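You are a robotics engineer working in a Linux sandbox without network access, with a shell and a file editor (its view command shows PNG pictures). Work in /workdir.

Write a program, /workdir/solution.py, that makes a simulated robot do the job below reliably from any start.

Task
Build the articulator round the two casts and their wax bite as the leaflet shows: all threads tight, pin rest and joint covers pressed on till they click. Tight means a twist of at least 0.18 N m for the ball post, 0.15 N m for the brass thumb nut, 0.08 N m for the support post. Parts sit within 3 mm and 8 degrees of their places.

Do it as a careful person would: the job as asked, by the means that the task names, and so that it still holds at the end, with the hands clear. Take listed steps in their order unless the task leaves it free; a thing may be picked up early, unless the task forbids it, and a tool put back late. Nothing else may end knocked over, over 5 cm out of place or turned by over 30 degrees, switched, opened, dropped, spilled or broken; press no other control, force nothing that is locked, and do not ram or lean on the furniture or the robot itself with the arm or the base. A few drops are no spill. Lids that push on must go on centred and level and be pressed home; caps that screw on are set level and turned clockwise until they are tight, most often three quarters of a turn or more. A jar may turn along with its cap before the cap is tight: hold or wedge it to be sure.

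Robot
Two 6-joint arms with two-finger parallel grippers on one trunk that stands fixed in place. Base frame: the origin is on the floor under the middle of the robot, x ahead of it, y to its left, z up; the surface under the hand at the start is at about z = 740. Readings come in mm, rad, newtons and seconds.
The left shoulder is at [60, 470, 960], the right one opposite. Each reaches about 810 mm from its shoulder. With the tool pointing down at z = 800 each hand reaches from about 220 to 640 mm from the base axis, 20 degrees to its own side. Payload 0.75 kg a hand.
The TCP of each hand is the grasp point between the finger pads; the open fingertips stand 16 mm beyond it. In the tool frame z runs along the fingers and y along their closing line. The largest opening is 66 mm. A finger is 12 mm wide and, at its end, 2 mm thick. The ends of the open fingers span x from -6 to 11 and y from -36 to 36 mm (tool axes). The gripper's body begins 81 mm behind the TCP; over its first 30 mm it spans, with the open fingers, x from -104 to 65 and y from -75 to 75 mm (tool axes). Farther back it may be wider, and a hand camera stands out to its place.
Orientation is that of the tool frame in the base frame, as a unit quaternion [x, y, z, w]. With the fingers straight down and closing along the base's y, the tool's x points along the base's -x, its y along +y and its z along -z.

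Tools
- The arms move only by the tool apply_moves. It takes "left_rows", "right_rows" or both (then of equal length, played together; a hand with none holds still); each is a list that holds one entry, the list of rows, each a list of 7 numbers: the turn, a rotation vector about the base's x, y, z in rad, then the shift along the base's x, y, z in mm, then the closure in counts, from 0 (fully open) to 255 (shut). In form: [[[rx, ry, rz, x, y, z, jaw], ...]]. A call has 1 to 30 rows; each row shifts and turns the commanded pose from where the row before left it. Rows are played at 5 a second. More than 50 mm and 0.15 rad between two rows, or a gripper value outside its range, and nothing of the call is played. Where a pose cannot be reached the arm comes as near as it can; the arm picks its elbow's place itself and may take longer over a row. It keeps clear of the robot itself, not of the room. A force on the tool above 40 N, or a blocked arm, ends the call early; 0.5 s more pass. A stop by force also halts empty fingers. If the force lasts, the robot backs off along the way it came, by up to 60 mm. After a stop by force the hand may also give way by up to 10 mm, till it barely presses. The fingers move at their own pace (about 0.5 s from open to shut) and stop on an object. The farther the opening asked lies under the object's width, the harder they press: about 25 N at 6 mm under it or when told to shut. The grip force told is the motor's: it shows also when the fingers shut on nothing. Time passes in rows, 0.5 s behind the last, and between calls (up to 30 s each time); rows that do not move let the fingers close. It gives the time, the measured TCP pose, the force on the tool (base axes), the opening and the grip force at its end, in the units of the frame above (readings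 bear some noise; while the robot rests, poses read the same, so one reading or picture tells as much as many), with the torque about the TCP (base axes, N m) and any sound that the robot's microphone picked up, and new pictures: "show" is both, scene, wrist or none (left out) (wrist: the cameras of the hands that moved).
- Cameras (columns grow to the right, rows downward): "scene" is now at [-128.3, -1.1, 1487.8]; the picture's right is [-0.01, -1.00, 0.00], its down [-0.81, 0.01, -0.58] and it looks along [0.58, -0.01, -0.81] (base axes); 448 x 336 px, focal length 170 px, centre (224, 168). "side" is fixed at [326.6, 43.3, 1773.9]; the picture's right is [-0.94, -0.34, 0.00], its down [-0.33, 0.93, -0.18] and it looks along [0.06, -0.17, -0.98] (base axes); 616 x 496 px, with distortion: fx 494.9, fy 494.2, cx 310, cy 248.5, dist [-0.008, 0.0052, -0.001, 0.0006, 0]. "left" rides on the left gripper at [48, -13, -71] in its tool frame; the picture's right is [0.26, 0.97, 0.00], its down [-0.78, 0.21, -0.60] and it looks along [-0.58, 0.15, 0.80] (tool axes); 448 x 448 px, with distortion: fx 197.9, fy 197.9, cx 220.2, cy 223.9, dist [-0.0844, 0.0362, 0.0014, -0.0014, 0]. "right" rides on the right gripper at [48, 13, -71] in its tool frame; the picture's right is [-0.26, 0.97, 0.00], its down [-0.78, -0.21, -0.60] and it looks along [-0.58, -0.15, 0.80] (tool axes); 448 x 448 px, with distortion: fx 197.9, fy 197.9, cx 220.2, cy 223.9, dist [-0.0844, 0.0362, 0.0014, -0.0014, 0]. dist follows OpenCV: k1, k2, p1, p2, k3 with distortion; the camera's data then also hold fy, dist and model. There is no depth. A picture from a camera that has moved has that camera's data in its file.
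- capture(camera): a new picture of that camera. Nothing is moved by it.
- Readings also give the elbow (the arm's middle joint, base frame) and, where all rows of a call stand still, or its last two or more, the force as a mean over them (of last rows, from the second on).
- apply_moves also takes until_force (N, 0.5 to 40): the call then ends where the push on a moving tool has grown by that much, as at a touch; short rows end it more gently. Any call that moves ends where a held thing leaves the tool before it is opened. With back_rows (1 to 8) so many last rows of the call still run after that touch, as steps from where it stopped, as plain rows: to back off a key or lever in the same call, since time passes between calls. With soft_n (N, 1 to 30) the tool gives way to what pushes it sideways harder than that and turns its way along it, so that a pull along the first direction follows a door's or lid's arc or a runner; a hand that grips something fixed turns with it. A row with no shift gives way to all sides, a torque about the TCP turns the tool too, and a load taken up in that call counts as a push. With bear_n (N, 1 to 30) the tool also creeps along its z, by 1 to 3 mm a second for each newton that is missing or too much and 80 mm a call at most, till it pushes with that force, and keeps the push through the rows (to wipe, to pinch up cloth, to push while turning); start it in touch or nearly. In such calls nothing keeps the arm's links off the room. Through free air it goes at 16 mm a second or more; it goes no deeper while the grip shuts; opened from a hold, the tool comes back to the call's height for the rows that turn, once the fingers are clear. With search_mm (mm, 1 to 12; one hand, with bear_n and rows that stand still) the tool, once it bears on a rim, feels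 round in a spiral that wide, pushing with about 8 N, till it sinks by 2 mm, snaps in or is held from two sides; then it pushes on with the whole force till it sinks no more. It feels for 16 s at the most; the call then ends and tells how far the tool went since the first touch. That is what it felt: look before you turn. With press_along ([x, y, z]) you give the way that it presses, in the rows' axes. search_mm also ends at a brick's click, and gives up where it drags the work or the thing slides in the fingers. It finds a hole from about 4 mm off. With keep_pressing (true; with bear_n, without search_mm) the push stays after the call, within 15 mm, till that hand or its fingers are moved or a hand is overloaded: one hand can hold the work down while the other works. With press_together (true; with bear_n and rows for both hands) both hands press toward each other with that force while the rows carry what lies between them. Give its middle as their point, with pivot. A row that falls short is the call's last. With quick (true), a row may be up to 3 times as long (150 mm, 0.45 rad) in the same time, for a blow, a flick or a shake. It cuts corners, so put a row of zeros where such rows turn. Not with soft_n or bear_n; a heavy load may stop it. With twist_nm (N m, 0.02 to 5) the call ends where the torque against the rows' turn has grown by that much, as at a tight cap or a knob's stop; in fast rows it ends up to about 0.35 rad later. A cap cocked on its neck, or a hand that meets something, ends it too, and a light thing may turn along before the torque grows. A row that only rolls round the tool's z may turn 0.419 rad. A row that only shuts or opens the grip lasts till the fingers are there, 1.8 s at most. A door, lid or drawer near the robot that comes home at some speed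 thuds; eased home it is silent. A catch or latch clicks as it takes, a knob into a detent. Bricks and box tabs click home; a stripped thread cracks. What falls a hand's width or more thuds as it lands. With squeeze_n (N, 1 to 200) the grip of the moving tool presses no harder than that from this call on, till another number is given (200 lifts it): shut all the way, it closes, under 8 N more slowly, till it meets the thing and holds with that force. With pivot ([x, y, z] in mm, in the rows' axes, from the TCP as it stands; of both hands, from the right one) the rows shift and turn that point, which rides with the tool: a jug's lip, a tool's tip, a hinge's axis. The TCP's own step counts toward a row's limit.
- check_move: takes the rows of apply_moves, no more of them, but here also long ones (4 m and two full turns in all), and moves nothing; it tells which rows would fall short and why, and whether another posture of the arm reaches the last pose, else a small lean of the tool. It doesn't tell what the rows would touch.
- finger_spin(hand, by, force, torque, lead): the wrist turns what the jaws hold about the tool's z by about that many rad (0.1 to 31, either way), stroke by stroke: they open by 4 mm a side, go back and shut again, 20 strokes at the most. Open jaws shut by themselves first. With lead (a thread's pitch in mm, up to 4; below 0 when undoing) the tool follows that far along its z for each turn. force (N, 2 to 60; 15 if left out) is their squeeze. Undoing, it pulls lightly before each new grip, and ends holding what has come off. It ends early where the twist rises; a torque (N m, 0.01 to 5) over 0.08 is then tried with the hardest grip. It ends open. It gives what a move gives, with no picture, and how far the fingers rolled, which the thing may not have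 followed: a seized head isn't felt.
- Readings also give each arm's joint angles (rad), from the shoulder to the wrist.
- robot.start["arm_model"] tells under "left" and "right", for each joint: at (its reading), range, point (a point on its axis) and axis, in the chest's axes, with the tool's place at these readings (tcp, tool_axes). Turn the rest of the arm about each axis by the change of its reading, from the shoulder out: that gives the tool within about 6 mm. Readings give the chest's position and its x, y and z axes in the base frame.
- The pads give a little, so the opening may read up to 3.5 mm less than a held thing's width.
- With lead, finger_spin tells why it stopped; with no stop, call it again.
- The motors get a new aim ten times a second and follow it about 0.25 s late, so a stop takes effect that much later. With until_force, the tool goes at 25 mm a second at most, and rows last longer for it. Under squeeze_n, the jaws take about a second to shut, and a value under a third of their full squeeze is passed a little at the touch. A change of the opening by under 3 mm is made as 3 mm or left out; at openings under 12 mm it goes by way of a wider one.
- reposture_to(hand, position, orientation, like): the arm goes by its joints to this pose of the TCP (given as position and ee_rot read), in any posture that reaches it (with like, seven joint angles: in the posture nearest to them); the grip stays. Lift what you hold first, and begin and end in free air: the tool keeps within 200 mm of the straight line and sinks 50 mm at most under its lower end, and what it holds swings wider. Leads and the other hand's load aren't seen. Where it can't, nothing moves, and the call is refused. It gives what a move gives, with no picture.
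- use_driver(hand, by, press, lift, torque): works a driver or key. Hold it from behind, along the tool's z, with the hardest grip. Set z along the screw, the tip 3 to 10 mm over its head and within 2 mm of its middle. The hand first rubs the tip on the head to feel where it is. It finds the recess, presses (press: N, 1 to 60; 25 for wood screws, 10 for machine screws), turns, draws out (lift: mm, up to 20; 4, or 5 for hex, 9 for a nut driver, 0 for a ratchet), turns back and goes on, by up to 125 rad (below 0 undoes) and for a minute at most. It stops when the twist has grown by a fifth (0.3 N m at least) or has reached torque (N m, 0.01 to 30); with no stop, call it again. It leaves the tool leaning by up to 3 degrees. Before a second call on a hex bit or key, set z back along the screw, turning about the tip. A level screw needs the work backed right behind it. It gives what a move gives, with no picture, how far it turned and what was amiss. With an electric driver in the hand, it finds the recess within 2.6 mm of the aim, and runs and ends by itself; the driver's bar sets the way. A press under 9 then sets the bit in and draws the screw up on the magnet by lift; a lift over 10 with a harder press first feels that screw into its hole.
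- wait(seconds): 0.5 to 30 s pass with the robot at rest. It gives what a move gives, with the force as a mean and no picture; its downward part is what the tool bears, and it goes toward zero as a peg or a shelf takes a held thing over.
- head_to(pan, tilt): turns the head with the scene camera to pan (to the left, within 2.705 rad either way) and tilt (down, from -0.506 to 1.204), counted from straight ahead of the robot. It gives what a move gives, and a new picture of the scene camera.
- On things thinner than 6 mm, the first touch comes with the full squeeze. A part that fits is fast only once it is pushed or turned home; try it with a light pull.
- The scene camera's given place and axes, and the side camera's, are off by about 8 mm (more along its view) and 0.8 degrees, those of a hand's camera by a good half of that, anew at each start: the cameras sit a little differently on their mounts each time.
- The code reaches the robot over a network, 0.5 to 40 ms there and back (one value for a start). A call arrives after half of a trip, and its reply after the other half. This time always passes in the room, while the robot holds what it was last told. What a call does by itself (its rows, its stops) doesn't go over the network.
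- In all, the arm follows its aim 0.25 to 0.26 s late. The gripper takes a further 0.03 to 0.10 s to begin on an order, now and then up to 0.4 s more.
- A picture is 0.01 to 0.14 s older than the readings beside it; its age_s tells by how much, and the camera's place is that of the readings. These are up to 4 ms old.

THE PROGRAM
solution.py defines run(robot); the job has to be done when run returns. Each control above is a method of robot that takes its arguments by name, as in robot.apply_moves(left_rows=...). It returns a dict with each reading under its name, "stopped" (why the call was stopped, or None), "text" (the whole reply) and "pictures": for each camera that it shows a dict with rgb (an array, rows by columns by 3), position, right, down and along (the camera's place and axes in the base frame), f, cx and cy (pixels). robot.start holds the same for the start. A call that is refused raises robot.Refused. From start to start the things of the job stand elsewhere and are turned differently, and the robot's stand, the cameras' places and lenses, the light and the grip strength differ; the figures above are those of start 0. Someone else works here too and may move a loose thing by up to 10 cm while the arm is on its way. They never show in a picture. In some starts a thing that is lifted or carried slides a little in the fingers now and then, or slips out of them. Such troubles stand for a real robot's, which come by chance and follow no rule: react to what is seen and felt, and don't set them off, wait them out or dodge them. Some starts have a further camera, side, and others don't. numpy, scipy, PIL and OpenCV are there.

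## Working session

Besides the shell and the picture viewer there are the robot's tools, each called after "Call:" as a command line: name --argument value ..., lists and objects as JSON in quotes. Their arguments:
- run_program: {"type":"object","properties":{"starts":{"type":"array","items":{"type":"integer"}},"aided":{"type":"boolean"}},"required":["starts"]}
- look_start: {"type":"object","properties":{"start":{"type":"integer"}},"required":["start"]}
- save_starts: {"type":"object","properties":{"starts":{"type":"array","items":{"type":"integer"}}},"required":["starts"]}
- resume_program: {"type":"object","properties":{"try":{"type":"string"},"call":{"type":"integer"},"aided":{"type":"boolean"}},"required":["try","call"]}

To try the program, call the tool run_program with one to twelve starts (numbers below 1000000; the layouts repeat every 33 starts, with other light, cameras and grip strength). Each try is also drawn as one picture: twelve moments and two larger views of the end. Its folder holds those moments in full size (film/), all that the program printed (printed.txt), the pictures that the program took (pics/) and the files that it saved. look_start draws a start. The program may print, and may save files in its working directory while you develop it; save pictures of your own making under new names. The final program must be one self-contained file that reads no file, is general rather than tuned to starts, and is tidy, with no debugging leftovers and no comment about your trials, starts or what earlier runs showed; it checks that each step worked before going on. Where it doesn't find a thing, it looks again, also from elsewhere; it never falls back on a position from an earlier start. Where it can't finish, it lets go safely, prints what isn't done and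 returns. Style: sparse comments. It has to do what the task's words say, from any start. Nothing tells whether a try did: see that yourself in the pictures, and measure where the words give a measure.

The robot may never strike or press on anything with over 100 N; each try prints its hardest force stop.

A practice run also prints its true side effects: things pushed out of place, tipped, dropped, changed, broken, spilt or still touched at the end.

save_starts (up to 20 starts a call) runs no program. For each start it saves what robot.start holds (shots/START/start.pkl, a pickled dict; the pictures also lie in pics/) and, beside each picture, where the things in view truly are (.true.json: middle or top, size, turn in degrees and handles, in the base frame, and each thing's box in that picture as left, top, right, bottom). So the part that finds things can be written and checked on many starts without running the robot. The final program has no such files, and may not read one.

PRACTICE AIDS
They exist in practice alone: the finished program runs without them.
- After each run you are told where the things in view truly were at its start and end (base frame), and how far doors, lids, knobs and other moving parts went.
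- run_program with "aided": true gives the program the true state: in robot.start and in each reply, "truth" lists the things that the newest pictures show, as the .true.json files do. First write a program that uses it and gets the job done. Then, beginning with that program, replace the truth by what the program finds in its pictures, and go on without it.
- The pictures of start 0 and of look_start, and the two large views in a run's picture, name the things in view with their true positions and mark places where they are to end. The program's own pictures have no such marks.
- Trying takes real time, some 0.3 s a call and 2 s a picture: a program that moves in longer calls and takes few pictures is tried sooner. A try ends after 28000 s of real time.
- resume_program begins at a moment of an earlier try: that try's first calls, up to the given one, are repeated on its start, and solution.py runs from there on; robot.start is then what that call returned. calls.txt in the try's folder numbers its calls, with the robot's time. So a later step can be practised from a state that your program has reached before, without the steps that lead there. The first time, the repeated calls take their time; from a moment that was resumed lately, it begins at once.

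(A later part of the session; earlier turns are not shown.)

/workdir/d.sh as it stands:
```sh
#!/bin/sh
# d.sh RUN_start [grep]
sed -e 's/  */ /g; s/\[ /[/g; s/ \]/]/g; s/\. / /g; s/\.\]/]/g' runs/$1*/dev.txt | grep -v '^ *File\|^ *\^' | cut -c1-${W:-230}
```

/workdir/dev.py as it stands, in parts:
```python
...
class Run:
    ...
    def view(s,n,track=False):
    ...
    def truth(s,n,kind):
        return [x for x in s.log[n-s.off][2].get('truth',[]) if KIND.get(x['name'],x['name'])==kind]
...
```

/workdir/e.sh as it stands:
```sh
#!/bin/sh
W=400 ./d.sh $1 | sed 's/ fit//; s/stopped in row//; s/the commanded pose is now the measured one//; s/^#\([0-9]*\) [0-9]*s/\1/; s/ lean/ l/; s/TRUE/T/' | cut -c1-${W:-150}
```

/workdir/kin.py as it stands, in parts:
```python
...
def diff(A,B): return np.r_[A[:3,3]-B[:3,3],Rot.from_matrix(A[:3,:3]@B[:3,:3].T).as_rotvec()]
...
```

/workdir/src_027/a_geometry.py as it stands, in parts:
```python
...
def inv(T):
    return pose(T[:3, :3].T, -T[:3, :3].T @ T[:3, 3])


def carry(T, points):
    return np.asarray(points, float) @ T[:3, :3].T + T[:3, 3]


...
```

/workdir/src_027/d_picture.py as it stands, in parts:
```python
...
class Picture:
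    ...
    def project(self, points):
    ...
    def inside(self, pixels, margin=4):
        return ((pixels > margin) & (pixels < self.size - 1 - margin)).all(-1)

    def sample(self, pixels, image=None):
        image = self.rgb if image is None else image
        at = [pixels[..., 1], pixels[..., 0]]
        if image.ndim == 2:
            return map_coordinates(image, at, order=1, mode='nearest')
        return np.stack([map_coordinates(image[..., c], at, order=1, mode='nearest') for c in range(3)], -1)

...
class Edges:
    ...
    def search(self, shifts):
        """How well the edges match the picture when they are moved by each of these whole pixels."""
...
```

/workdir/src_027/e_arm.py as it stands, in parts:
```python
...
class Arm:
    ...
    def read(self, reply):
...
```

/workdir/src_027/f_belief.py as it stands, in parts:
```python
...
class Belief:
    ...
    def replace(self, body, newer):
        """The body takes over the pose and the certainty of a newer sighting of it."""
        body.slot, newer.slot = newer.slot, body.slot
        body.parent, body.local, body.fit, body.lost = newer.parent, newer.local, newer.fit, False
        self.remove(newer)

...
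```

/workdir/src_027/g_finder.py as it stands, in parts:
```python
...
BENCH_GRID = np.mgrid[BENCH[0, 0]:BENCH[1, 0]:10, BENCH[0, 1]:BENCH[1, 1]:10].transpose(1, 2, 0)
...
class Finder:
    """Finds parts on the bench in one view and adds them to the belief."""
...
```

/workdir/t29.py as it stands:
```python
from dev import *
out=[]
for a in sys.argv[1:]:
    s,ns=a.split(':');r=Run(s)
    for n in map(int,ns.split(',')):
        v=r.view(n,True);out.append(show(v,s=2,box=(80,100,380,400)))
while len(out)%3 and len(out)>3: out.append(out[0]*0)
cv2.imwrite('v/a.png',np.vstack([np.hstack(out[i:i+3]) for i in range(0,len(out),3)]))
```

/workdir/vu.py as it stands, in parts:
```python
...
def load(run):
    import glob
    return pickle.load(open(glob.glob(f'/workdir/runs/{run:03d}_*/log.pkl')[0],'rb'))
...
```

View /workdir/v/a.png

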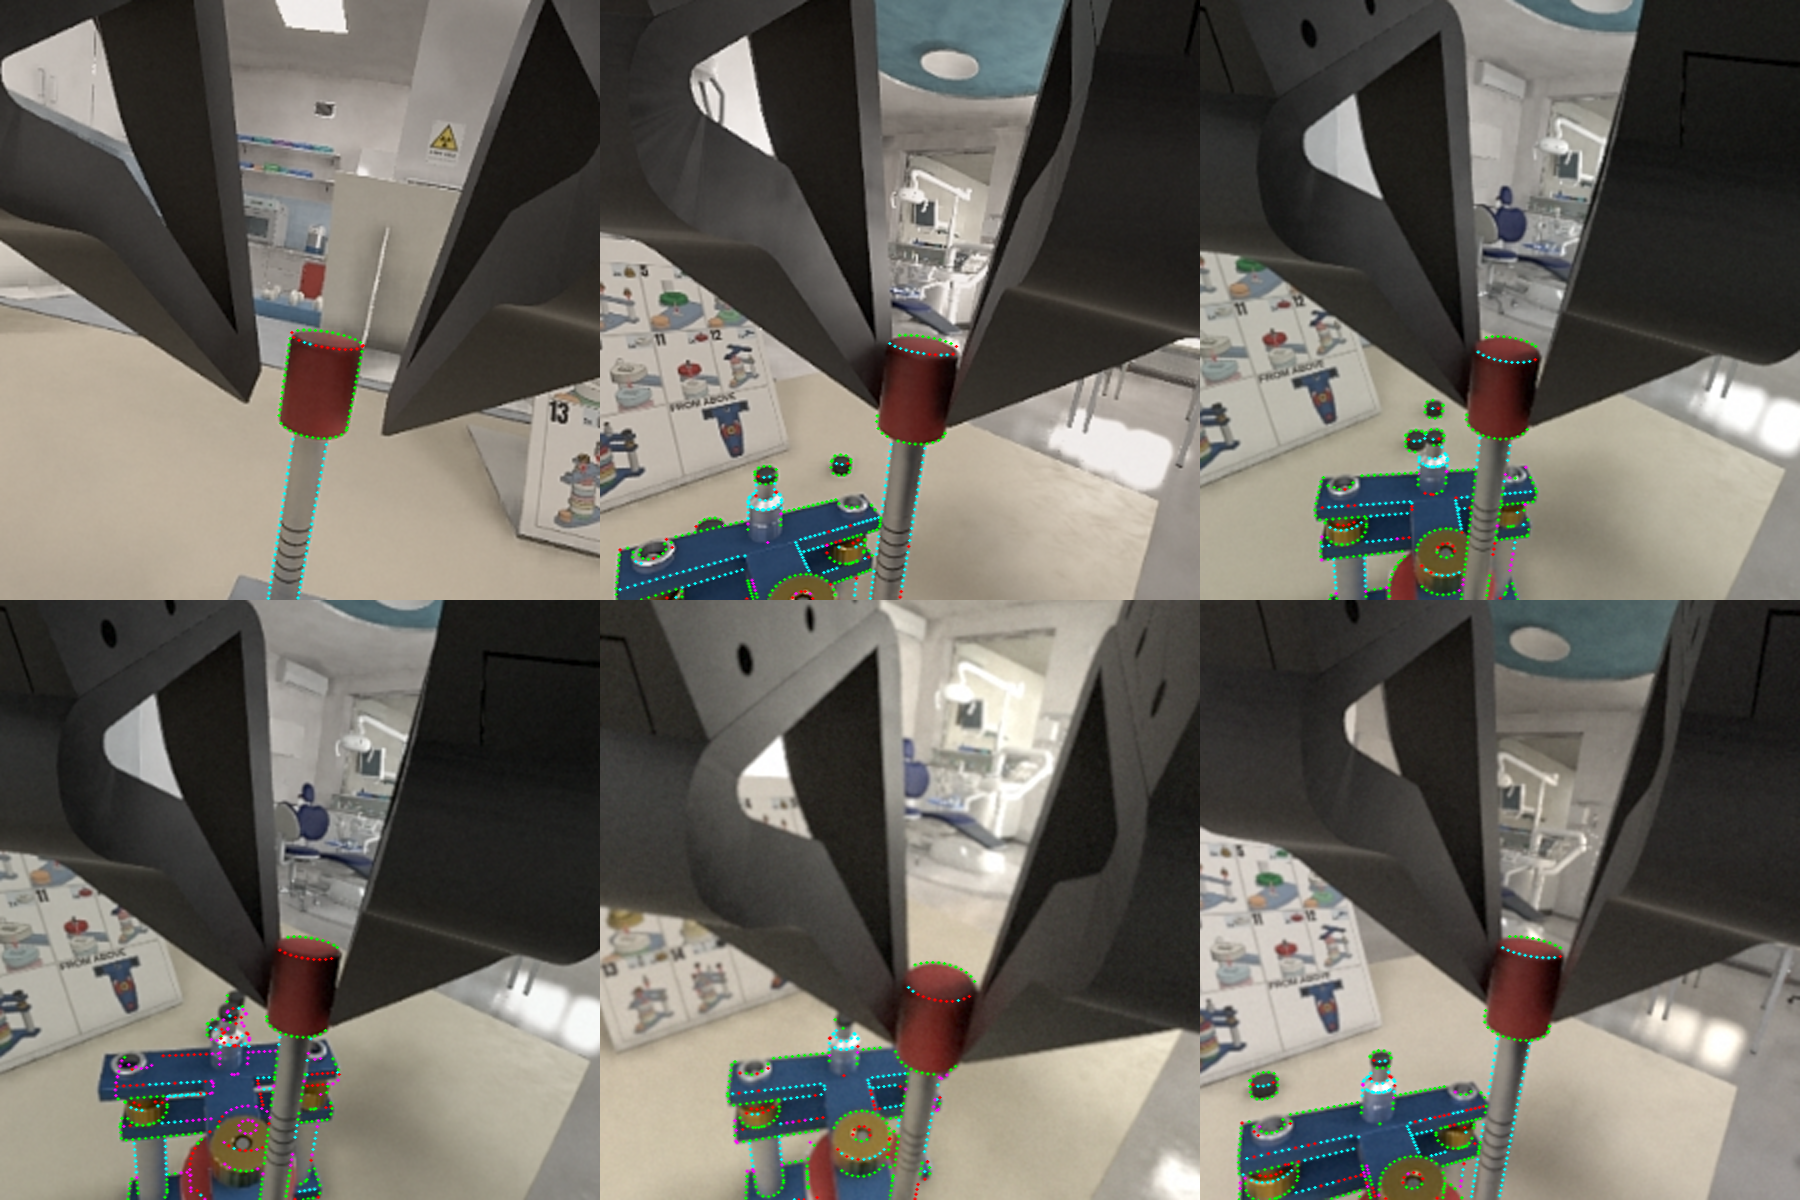

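```bash
cd /workdir && W=165 ./e.sh 027_start2 | sed -n '/CHECKPOINT step 10/,$p' | grep -v ' aim \| shut \|^ *[a-z~]\|^$' | head -20; echo == 1;  W=165 ./e.sh 027_start1/ | grep -B4 -A12 'slipped\|left the tool' | grep -v '^ *[a-z~]\|^$'| head -30; echo == 19;  W=175 ./e.sh 027_start19 | sed -n '/CHECKPOINT step 2/,$p' | grep -v '^ *[a-z~]\|^$' | head -34
```

```text
CHECKPOINT step 10 call 463
463 TROUBLE upper 0.96 B[74.1 12.4 -0] y46.5 t0.1 T[73.4 11.3 -0.5] y47 t0 the upper cannot be got at
465 TROUBLE upper 0.96 B[74.1 12.4 -0] y46.5 t0.1 T[73.4 11.3 -0.5] y47 t0 the upper cannot be got at
467 TROUBLE upper 0.96 B[74.1 12.4 -0] y46.5 t0.1 T[73.4 11.3 -0.5] y47 t0 the upper cannot be got at
469 TROUBLE upper 0.96 B[74.1 12.4 -0] y46.5 t0.1 T[73.4 11.3 -0.5] y47 t0 the upper cannot be got at
Traceback (most recent call last):
<run_path>.Trouble: the upper cannot be got at
== 1
== 19
CHECKPOINT step 2 call 151
153 hover pillar 0.78 W[528.3 186.4 745.9] y-90.7 t0.1 T[528 185 746] y-90 t0 l w36.2 l0 F[3 -3 3]
155 aim pillar 0.74 W[528.4 186.4 745.9] y-91.3 t0.1 T[528 185 746] y-90 t0 l w36.2 l0 F[0 -2 3] [0.3 -0 1 0 -0 0]
156 shut pillar 0.77 W[528.5 186.4 745.9] y-91.6 t0.2 T[528 185 746] y-90 t0 l w18.9 l0 F[-3 1 2]
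157 lifted pillar 0.82 W[529.8 185.9 778.1] y-91.4 t1.0 T[529 185 778] y-90 t0 l w18.9 l0 F[-3 2 -4]
161 down pillar 0.64 W[411.2 58.7 740.3] y-135.4 t0.4 T[411 59 740] y-134 t2 l w18.9 l1 F[6 -6 13]
163 left pillar 0.7 W[410.1 60.1 740] y-135.0 t0.0 T[410 60 740] y-134 t0 l w31.0 l0 F[3 -4 -4]
168 hover pillar 0.56 W[410.1 59.9 740] y-135.0 t0.0 T[410 60 740] y-134 t0 r w35.5 l26 F[1 2 2]
172 hover pillar 0.57 W[410 59.8 739.9] y-135.0 t0.0 T[410 60 740] y-134 t0 r w35.5 l26 F[3 2 3]
176 hover pillar 0.49 W[409.9 59.7 739.9] y-134.4 t0.1 T[410 60 740] y-134 t0 r w35.5 l27 F[1 2 2]
180 hover pillar 0.56 W[409.8 59.6 739.9] y-134.1 t0.1 T[410 60 740] y-134 t0 r w35.5 l26 F[1 2 2]
184 hover pillar 0.55 W[409.8 59.6 739.9] y-134.3 t0.1 T[410 60 740] y-134 t0 r w35.5 l26 F[1 2 3]
186 TROUBLE pillar 0.5 W[409.8 59.6 739.8] y-134.2 t0.1 T[410 60 740] y-134 t0 the pillar could not be gripped
190 hover pillar 0.56 W[409.7 59.6 739.8] y-134.3 t0.1 T[410 60 740] y-134 t0 r w35.5 l27 F[2 2 2]
194 hover pillar 0.55 W[409.7 59.5 739.8] y-134.4 t0.1 T[410 60 740] y-134 t0 r w35.5 l26 F[2 2 3]
198 hover pillar 0.58 W[409.6 59.5 739.8] y-134.6 t0.1 T[410 60 740] y-134 t0 r w35.5 l26 F[-0 -1 2]
202 hover pillar 0.57 W[409.6 59.5 739.8] y-134.8 t0.1 T[410 60 740] y-134 t0 r w35.5 l26 F[2 1 3]
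206 hover pillar 0.55 W[409.6 59.5 739.8] y-134.8 t0.1 T[410 60 740] y-134 t0 r w35.5 l26 F[-2 -1 3]
208 TROUBLE pillar 0.49 W[409.6 59.5 739.8] y-134.8 t0.1 T[410 60 740] y-134 t0 the pillar could not be gripped
212 hover pillar 0.52 W[409.6 59.4 739.8] y-134.9 t0.1 T[410 60 740] y-134 t0 r w35.5 l26 F[2 2 3]
214 aim pillar 0.42 W[409.6 59.4 739.8] y-134.8 t0.1 T[410 60 740] y-134 t0 r w35.5 l26 F[2 2 3] [-0.6 0.7 0.2 0 0 0]
217 hover pillar 0.55 W[409.6 59.4 739.8] y-134.6 t0.1 T[410 60 740] y-134 t0 r w35.5 l26 F[-7 -11 1]
221 hover pillar 0.58 W[409.5 59.4 739.8] y-134.5 t0.1 T[410 60 740] y-134 t0 r w35.5 l26 F[1 1 2]
225 hover pillar 0.54 W[409.5 59.4 739.8] y-134.6 t0.1 T[410 60 740] y-134 t0 r w35.5 l27 F[1 2 3]
229 hover pillar 0.57 W[409.5 59.4 739.8] y-134.6 t0.1 T[410 60 740] y-134 t0 r w35.5 l26 F[2 2 3]
231 aim pillar 0.42 W[409.5 59.4 739.7] y-134.6 t0.1 T[410 60 740] y-134 t0 r w35.5 l26 F[-3 -4 3] [1 0.2 2.3 0 -0 0]
232 TROUBLE pillar 0.55 W[409.5 59.4 739.7] y-134.5 t0.1 T[410 60 740] y-134 t0 the pillar could not be gripped
236 hover pillar 0.52 W[409.5 59.4 739.7] y-134.4 t0.1 T[410 60 740] y-134 t0 r w35.5 l26 F[0 1 2]
240 hover pillar 0.53 W[409.5 59.4 739.7] y-134.5 t0.1 T[410 60 740] y-134 t0 r w35.5 l26 F[2 3 3]
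244 hover pillar 0.53 W[409.5 59.4 739.7] y-134.4 t0.1 T[410 60 740] y-134 t0 r w35.5 l27 F[2 2 3]
248 hover pillar 0.51 W[409.5 59.4 739.7] y-134.4 t0.1 T[410 60 740] y-134 t0 r w35.5 l26 F[2 2 3]
252 hover pillar 0.55 W[409.5 59.3 739.7] y-134.2 t0.1 T[410 60 740] y-134 t0 r w35.5 l26 F[-1 -1 3]
254 aim pillar 0.43 W[409.5 59.3 739.7] y-134.2 t0.1 T[410 60 740] y-134 t0 r w35.5 l26 F[1 2 3] [1.2 -0.6 -0.4 0 -0 -0]
255 TROUBLE pillar 0.54 W[409.5 59.3 739.7] y-134.2 t0.1 T[410 60 740] y-134 t0 the pillar could not be grippedsed: can't read runs/027_start1/*/dev.txt: No such file or directory
```

```bash
cd /workdir && cat > d.sh <<'E'
#!/bin/sh
sed -e 's/  */ /g; s/\[ /[/g; s/ \]/]/g; s/\. / /g; s/\.\]/]/g' runs/$1/dev.txt | grep -v '^ *File\|^ *\^\|^ *[a-z~]\|^$\|^Traceback\|^During' | cut -c1-${W:-230}
E
W=165 ./e.sh 027_start1 | grep -B3 -A8 'slipped\|left the tool' | head -24; echo; W=165 ./e.sh 027_start2 | grep 'base goal\|tow \|left \|TROUB' | head; python - <<'E'
from dev import *
r=Run('027_start2');last=None
for n in range(len(r.log)):
    t=r.truth(n,'upper')
    if t and t[0]['centre']!=last: last=t[0]['centre'];print(n,last)
E
python t29.py 027_start19:168,169,214
```

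```text
40 base goal [364 -137.7] -118.57 ['wax', 'ball', 'ball']
52 left wax 0.95 W[391.5 -339.4 740] y-69.5 t0.0 T[393.8 -336.3 739.5] y-70 t0 r w66.0 l1 F[-2 -0 -5]
66 left ball 0.89 W[290.6 -278.9 740] y-86.1 t0.0 T[293 -276 740] y-78 t0 r w36.6 l0 F[-1 -2 -6]
78 left ball 0.68 W[390.7 -19 740] y-120.1 t0.0 T[396 -17 740] y-115 t0 r w36.8 l1 F[2 2 -4]
 #88 apply_moves {} STOP  14 (right hand): the held thing left the tool;  []
89 TROUBLE pillar None W[469.3 184 746] y-89.5 t0.0 T[476 185 746] y-90 t0 the base slipped out
177 left pillar 0.63 W[449.7 -18.7 740] y-134.1 t0.0 T[456 -17 740] y-143 t0 l w30.6 l18 F[1 -0 -4]
463 TROUBLE upper 0.96 B[74.1 12.4 -0] y46.5 t0.1 T[73.4 11.3 -0.5] y47 t0 the upper cannot be got at
465 TROUBLE upper 0.96 B[74.1 12.4 -0] y46.5 t0.1 T[73.4 11.3 -0.5] y47 t0 the upper cannot be got at
467 TROUBLE upper 0.96 B[74.1 12.4 -0] y46.5 t0.1 T[73.4 11.3 -0.5] y47 t0 the upper cannot be got at
0 [467.0, -300.0, 754.0]
54 [495.0, -222.0, 754.0]
87 [454.0, -233.0, 754.0]
88 [385.0, -231.0, 754.0]
```

View /workdir/v/a.png

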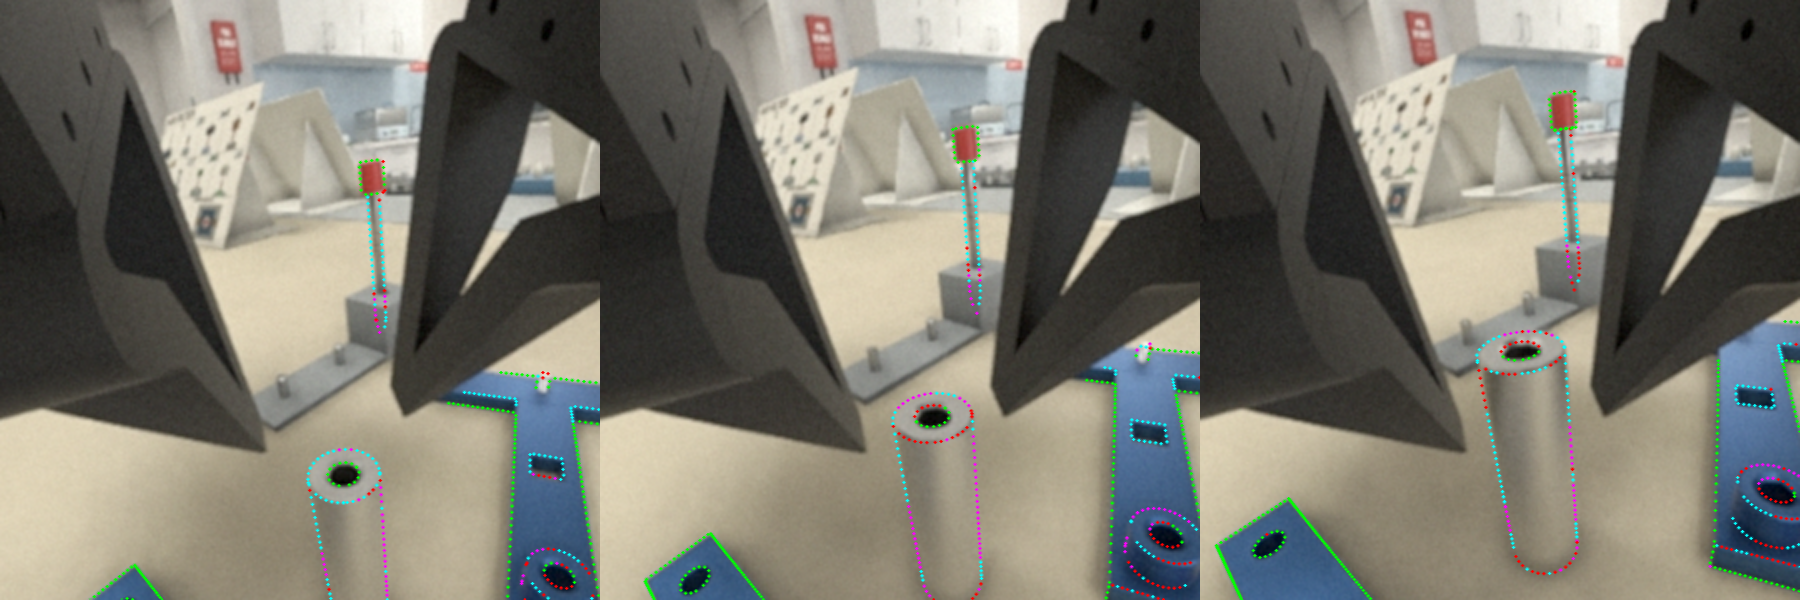

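```bash
cd /workdir && W=165 ./e.sh 027_start1 | grep -v ' aim \| shut \|hover\| in pill\| over pill' | sed -n '/CHECKPOINT step 1 /,$p' | head -60
```

```text
CHECKPOINT step 1 call 48
48 base goal [359 -98.4] -127.75 ['ball', 'ball']
54 lifted ball 0.94 W[393.9 -152.8 770.1] y-84.1 t0.1 T[398 -151 770] y-118 t0 r w24.4 l0 F[0 1 -5]
58 down ball 0.85 W[411.8 -359.8 739.9] y-68.2 t0.3 T[413 -358 740] y-101 t0 r w24.4 l1 F[-9 -3 9]
60 left ball 0.82 W[412.1 -359.8 740] y-68.6 t0.0 T[413 -358 740] y-101 t0 r w36.4 l1 F[-2 -1 -5]
69 lifted ball 0.95 W[371.4 -66.9 768.3] y-80.8 t0.4 T[377 -66 768] y-112 t0 r w24.2 l0 F[1 1 -5]
73 down ball 0.85 W[270.6 -219.8 740] y-80.8 t0.1 T[274 -217 740] y-112 t1 r w24.2 l0 F[-0 -1 15]
 #74 apply_moves {} STOP None ['heard: thud, thud']
75 left ball 0.02 W[270.5 -219.8 740] y-80.8 t0.0 T[413 -358 740] y-101 t0 r w36.2 l0 F[-2 -0 -6]
83 tow base 0.81 W[359.3 -93 740.2] y-126.4 t0.3 T[364.7 -92.3 740] y-127 t0 r w32.0 l1 F[-9 -10 1]
95 lifted pillar 0.63 W[469.1 182.9 788.3] y-88.5 t0.8 T[476 183 789] y-90 t1 l w18.6 l33 F[-0 1 -6]
122 sits pillar 0.63 B[-54.7 65.3 14.2] y-29.3 t0.6 T[-55.7 63.5 15] y-33 t0 l w31.1 l33 F[-1 -0 -4] 0.64 -0.42 False
122 SEATED pillar 0.63 B[-54.7 65.3 14.2] y-29.3 t0.6 T[-55.7 63.5 15] y-33 t0 l w31.1 l33 F[-1 -0 -4] 0.64 -0.42
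CHECKPOINT step 2 call 122
130 lifted pillar 0.71 W[521 185.6 790.9] y-85.4 t1.7 T[527 185 790] y-90 t1 l w19.0 l46 F[0 2 -6]
156 sits pillar 0.5 B[56 66.2 14.9] y-59.9 t0.6 T[54.4 65.2 15] y-46 t0 l w31.2 l44 F[-0 2 -4] 1.41 0.33 False
156 SEATED pillar 0.5 B[56 66.2 14.9] y-59.9 t0.6 T[54.4 65.2 15] y-46 t0 l w31.2 l44 F[-0 2 -4] 1.41 0.33
CHECKPOINT step 3 call 156
165 lifted bar 0.88 W[344.6 73.4 780.7] y-61.0 t1.0 T[351 75 781] y-62 t1 r w23.3 l26 F[-0 -1 -5]
168 over bar 0.75 B[1.1 64.8 113.6] y0.0 t0.4 T[0 64.3 113] y0 t1 r w23.3 l26 F[2 1 2] 1.12 29.04 28.5
169 over bar 0.73 B[-0.1 65.5 112.2] y0.0 t0.2 T[-1.4 64.5 112] y0 t1 r w23.3 l26 F[2 0 2] 0.54 27.59 28.5
170 in bar 0.73 B[1 65.1 104.7] y-0.1 t0.2 T[-0.7 63.7 104] y0 t1 r w23.3 l26 F[2 1 3] 1.09 20.1 20.0
171 in bar 0.73 B[-0 64.5 100.5] y-0.1 t0.1 T[-0.7 63.7 100] y0 t1 r w23.3 l26 F[-5 -3 1] 0.53 15.86 16.5
172 in bar 0.73 B[-0.5 64.7 96.3] y-0.0 t0.5 T[-1.5 63.1 96] y0 t1 r w23.3 l26 F[-4 -4 10] 0.64 11.66 10.5
173 in bar 0.73 B[-0.7 64.7 96.2] y0.1 t0.7 T[-2.1 63.9 96] y0 t1 r w23.3 l27 F[-5 -7 19] 0.84 11.61 2.5
174 in bar 0.73 B[1.1 64.3 99.9] y0.0 t0.1 T[-0.1 62.9 100] y0 t1 r w23.3 l26 F[-0 -1 -5] 1.34 15.26 15.61
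175 over bar 0.76 B[1.3 64.3 101.8] y-0.2 t0.3 T[-0.7 63.7 101] y0 t1 r w23.3 l26 F[-1 -1 -6] 1.57 17.18 16.61
176 over bar 0.78 B[-0.1 65.1 102.4] y-0.2 t0.2 T[-1.4 64.5 102] y0 t1 r w23.3 l26 F[-5 -6 2] 0.33 17.78 16.61
177 in bar 0.78 B[1.6 64.5 91.4] y0.1 t0.1 T[-0.7 63.7 91] y1 t1 r w23.3 l26 F[-1 -1 2] 1.8 6.8 8.11
178 in bar 0.78 B[0.1 65 89] y0.1 t0.2 T[-1.4 64.5 89] y1 t1 r w23.3 l26 F[-8 -8 0] 0.2 4.42 4.61
179 in bar 0.78 B[0.1 65.4 85.5] y0.1 t0.4 T[-1.4 64.5 85] y1 t1 r w23.3 l27 F[2 -0 7] 0.49 0.91 -1.39
180 in bar 0.78 B[0 65.3 85.4] y0.1 t0.4 T[-1.4 64.5 85] y1 t1 r w23.3 l27 F[-3 -3 12] 0.4 0.83 -4.5
182 sits bar 0.96 B[-1.7 65.2 84.5] y0.2 t1.4 T[-1.4 64.5 85] y1 t0 r w35.3 l27 F[-1 -2 -5] 1.96 -0.08 False
182 SEATED bar 0.96 B[-1.7 65.2 84.5] y0.2 t1.4 T[-1.4 64.5 85] y1 t0 r w35.3 l27 F[-1 -2 -5] 1.96 -0.08
CHECKPOINT step 4 call 182
234 TROUBLE ball None W[270.2 -220.5 740] y-80.7 t0.0 T[413 -358 740] y-101 t0 the ball was not found again
290 TROUBLE ball None W[270.2 -220.6 740] y-80.6 t0.0 T[413 -358 740] y-101 t0 the ball was not found again
346 TROUBLE ball None W[270.2 -220.7 740] y-80.6 t0.0 T[413 -358 740] y-101 t0 the ball was not found again
402 TROUBLE ball None W[270.2 -220.7 740] y-80.6 t0.0 T[413 -358 740] y-101 t0 the ball was not found again
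<run_path>.Trouble: the ball was not found again
```

```bash
cd /workdir && cat > t30.py <<'E'
from dev import *
out=[]
for d in sorted(glob.glob(f'runs/{sys.argv[1]}*')):
    ck=min((pickle.load(open(f,'rb'))[1] for f in glob.glob(d+'/ck_*')),key=lambda c:c['n']);r=Run(d[5:])
    g=np.mgrid[800:150:-2.5,520:-780:-2.5].transpose(1,2,0);best=np.full(g.shape[:2],1e9);img=np.zeros((*g.shape[:2],3))
    for l in r.L[:9]:
        v=r.view(l[0],True);F=Finder(v);p=carry(inv(v.camera),np.pad(g,((0,0),(0,0),(0,1)),constant_values=740));px=v.picture.project(p)
        ok=v.picture.inside(px)&(v.picture.sample(px,np.float32(F.hidden))<.01)&(p[...,2]<best)
        img[ok]=v.picture.sample(px)[ok];best[ok]=p[...,2][ok]
    img=np.ascontiguousarray(img[:,:,::-1].astype(np.uint8))
    for c in cv2.findContours(np.uint8(ck['bench']),cv2.RETR_LIST,cv2.CHAIN_APPROX_NONE)[0]:
        w=BENCH_GRID[c[:,0,1],c[:,0,0]];cv2.polylines(img,[np.int32(np.c_[(520-w[:,1])/2.5,(800-w[:,0])/2.5])],True,(0,0,255))
    out.append(img)
cv2.imwrite('v/a.png',np.vstack([np.hstack(out[i:i+3]) for i in range(0,len(out),3)]))
E
python t30.py 027; cat > t31.py <<'E'
from dev import *
for d in sorted(glob.glob(f'runs/{sys.argv[1]}*')):
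    log=pickle.load(open(d+'/log.pkl','rb'));last={};out=''
    for n,(nm,kw,o) in enumerate(log):
        names=[x['name'] for x in o.get('truth') or []]
        for x in o.get('truth') or []:
            if x['name'] in('pillar','ball post','plaster block') or 'time' not in o: continue
            c=np.array(x['centre']);p=last.get(x['name'],c);last[x['name']]=c
            if np.linalg.norm(c-p)>15 and abs(c[2]-p[2])<2 and min(np.linalg.norm(c-o[h+'_position']) for h in('left','right'))>45 and c[2]<800 and x['name']!='articulator base': out+=f" {n} {x['name']} {(c-p)[:2]}"
        if 'left the tool' in str(o.get('stopped')): out+=f' SLIP{n}'
    print(d[5:],out[:200])
E
python t31.py 027
```

```text
027_start1  62 green mounting plate [-18.  60.]
027_start13  477 upper arm [-147.  -16.] 730 guide pin [-16.  -1.]
027_start15  475 upper arm [-107.   -5.] 476 upper arm [-68. -31.]
027_start17  496 upper arm [-59. -26.]
027_start18  491 upper arm [-115.  -29.]
027_start19 
027_start2  54 upper cast [28. 78.] 87 upper cast [-41. -11.] 88 upper cast [-69.   2.] SLIP88
027_start3  534 upper arm [-166.  -43.] 535 upper arm [-34.  -8.]
027_start5  470 upper arm [-116.   -5.] 471 upper arm [ 10. -25.]
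027_start6  SLIP59 488 upper arm [-172.    1.] 489 upper arm [-33. -18.]
027_start7  SLIP57 539 upper arm [-176.  -16.] 540 upper arm [  3. -18.]
027_start9  517 upper arm [-172.   20.] 518 upper arm [-28. -28.]
```

View /workdir/v/a.png

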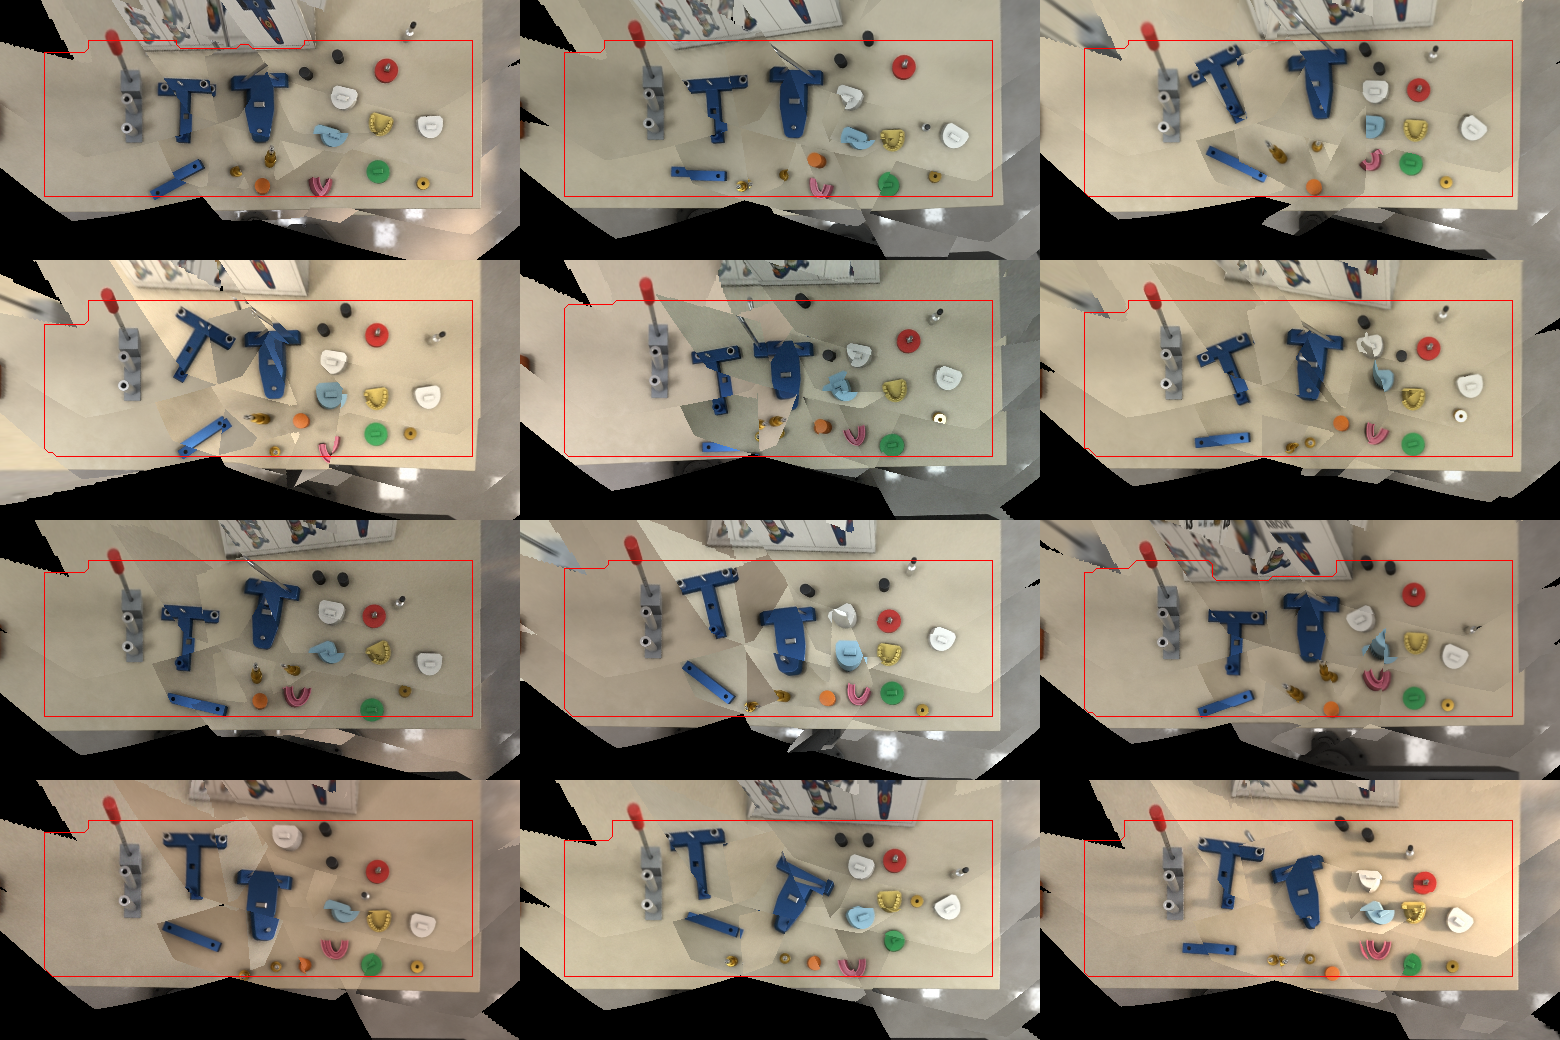

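```bash
cd /workdir && cat > sum.py <<'E'
import sys,glob,re,pickle,numpy as np
for d in sorted(glob.glob(f'runs/{sys.argv[1]}*')):
    t=open(d+'/dev.txt').read();c=[int(x) for x in re.findall(r'CHECKPOINT .* call (\d+)',t)]
    tw=[int(max(map(float,x.split()))) for x in re.findall(r'tighten .*\] \[(.*)\]',t)]
    print(d[9:],*np.diff(c),'| tw',*tw,'|',*[f'{n}:{x}' for n,x in re.findall(r'#(\d+) \d+s TROUBLE.*? t\d+\.?\d* ([a-z].*)',t)][:4],
      *[f'{n}:sits {k} lost' for n,k in re.findall(r'#(\d+) \d+s sits (\w+).*True',t)][:4],*[f'{n}:exam{k}' for n,k in re.findall(r'#(\d+) \d+s examined (\w+)',t)][:4],*re.findall(r'#(\d+).*(thud|crack|force)',t)[:3],re.search(r'missing (.*)',t)[1].replace('[] []',''))
E
python sum.py 027; python - <<'E'
from dev import *
from collections import Counter
C=Counter();N=0
for f in glob.glob('runs/027*/ck_*'):
    d=pickle.load(open(f,'rb'))[1];N+=1
    for b in d['bodies']:
        if b['lost']: C[b['kind']]+=1
print(N,C)
E
```

```text
start1 30 74 34 26 | tw | 234:the ball was not found again 290:the ball was not found again 346:the ball was not found again 402:the ball was not found again ('74', 'thud') 
start13 26 70 44 21 80 74 25 17 24 16 18 16 14 44 103 69 64 | tw 26 28 22 19 | 760:lost sight of the cover over its seat 785:lost sight of the cover over its seat 808:lost sight of the cover over its seat 830:lost sight of the cover over its seat 730:sits pin lost 732:sits pin lost 735:sits pin lost 
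start15 30 74 45 17 69 96 17 19 16 17 17 13 18 32 131 96 39 20 19 | tw 27 8 23 15 29 16 | 
start17 33 74 42 22 75 95 18 16 19 19 16 17 21 39 111 57 30 25 20 | tw 27 13 35 22 12 | 
start18 16 85 45 22 85 80 18 17 15 18 17 12 23 33 109 83 39 22 21 | tw 30 26 37 16 | [] ['ball off [ -0. -12.] 0', 'bar off [ 2. -9.] -1', 'arm off [  2. -14.] -1', 'pin off [  2. -13.] 0', 'pillar off [  3. -14.] 0', 'pillar off [  3. -13.] 0']
start19 29 104 | tw | 186:the pillar could not be gripped 208:the pillar could not be gripped 232:the pillar could not be gripped 255:the pillar could not be gripped 
start2 22 125 45 19 76 76 26 25 17 14 | tw 26 24 | 89:the base slipped out 463:the upper cannot be got at 465:the upper cannot be got at 467:the upper cannot be got at [] ['plaster off [  3. -26.] 1']
start3 30 73 48 25 97 88 34 17 18 17 20 19 19 39 116 87 50 | tw 12 33 24 24 16 | 826:lost sight of the cover over its seat 845:lost sight of the cover over its seat 864:lost sight of the cover over its seat 882:lost sight of the cover over its seat 798:sits pin lost 800:sits pin lost 803:sits pin lost 
start5 23 88 44 19 74 75 16 17 16 16 16 19 19 34 115 68 33 21 18 | tw 22 27 20 15 | 
start6 16 104 47 20 75 69 22 17 17 17 15 16 20 37 107 66 29 20 20 | tw 29 26 25 14 | 60:the ball slipped out 71:examball 88:examball 
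start7 28 68 42 101 75 70 25 18 17 17 14 16 17 36 115 71 30 22 21 | tw 27 33 32 17 | 58:the ball slipped out 224:the bar would not go on 65:examball 
start9 19 75 44 49 93 73 26 20 19 19 20 14 15 39 113 78 30 23 16 | tw 4 27 25 25 13 | 
195 Counter({'plaster': 40, 'pin': 20, 'nut': 10, 'green': 7, 'ball': 7, 'arm': 4, 'support': 4, 'red': 2})
```

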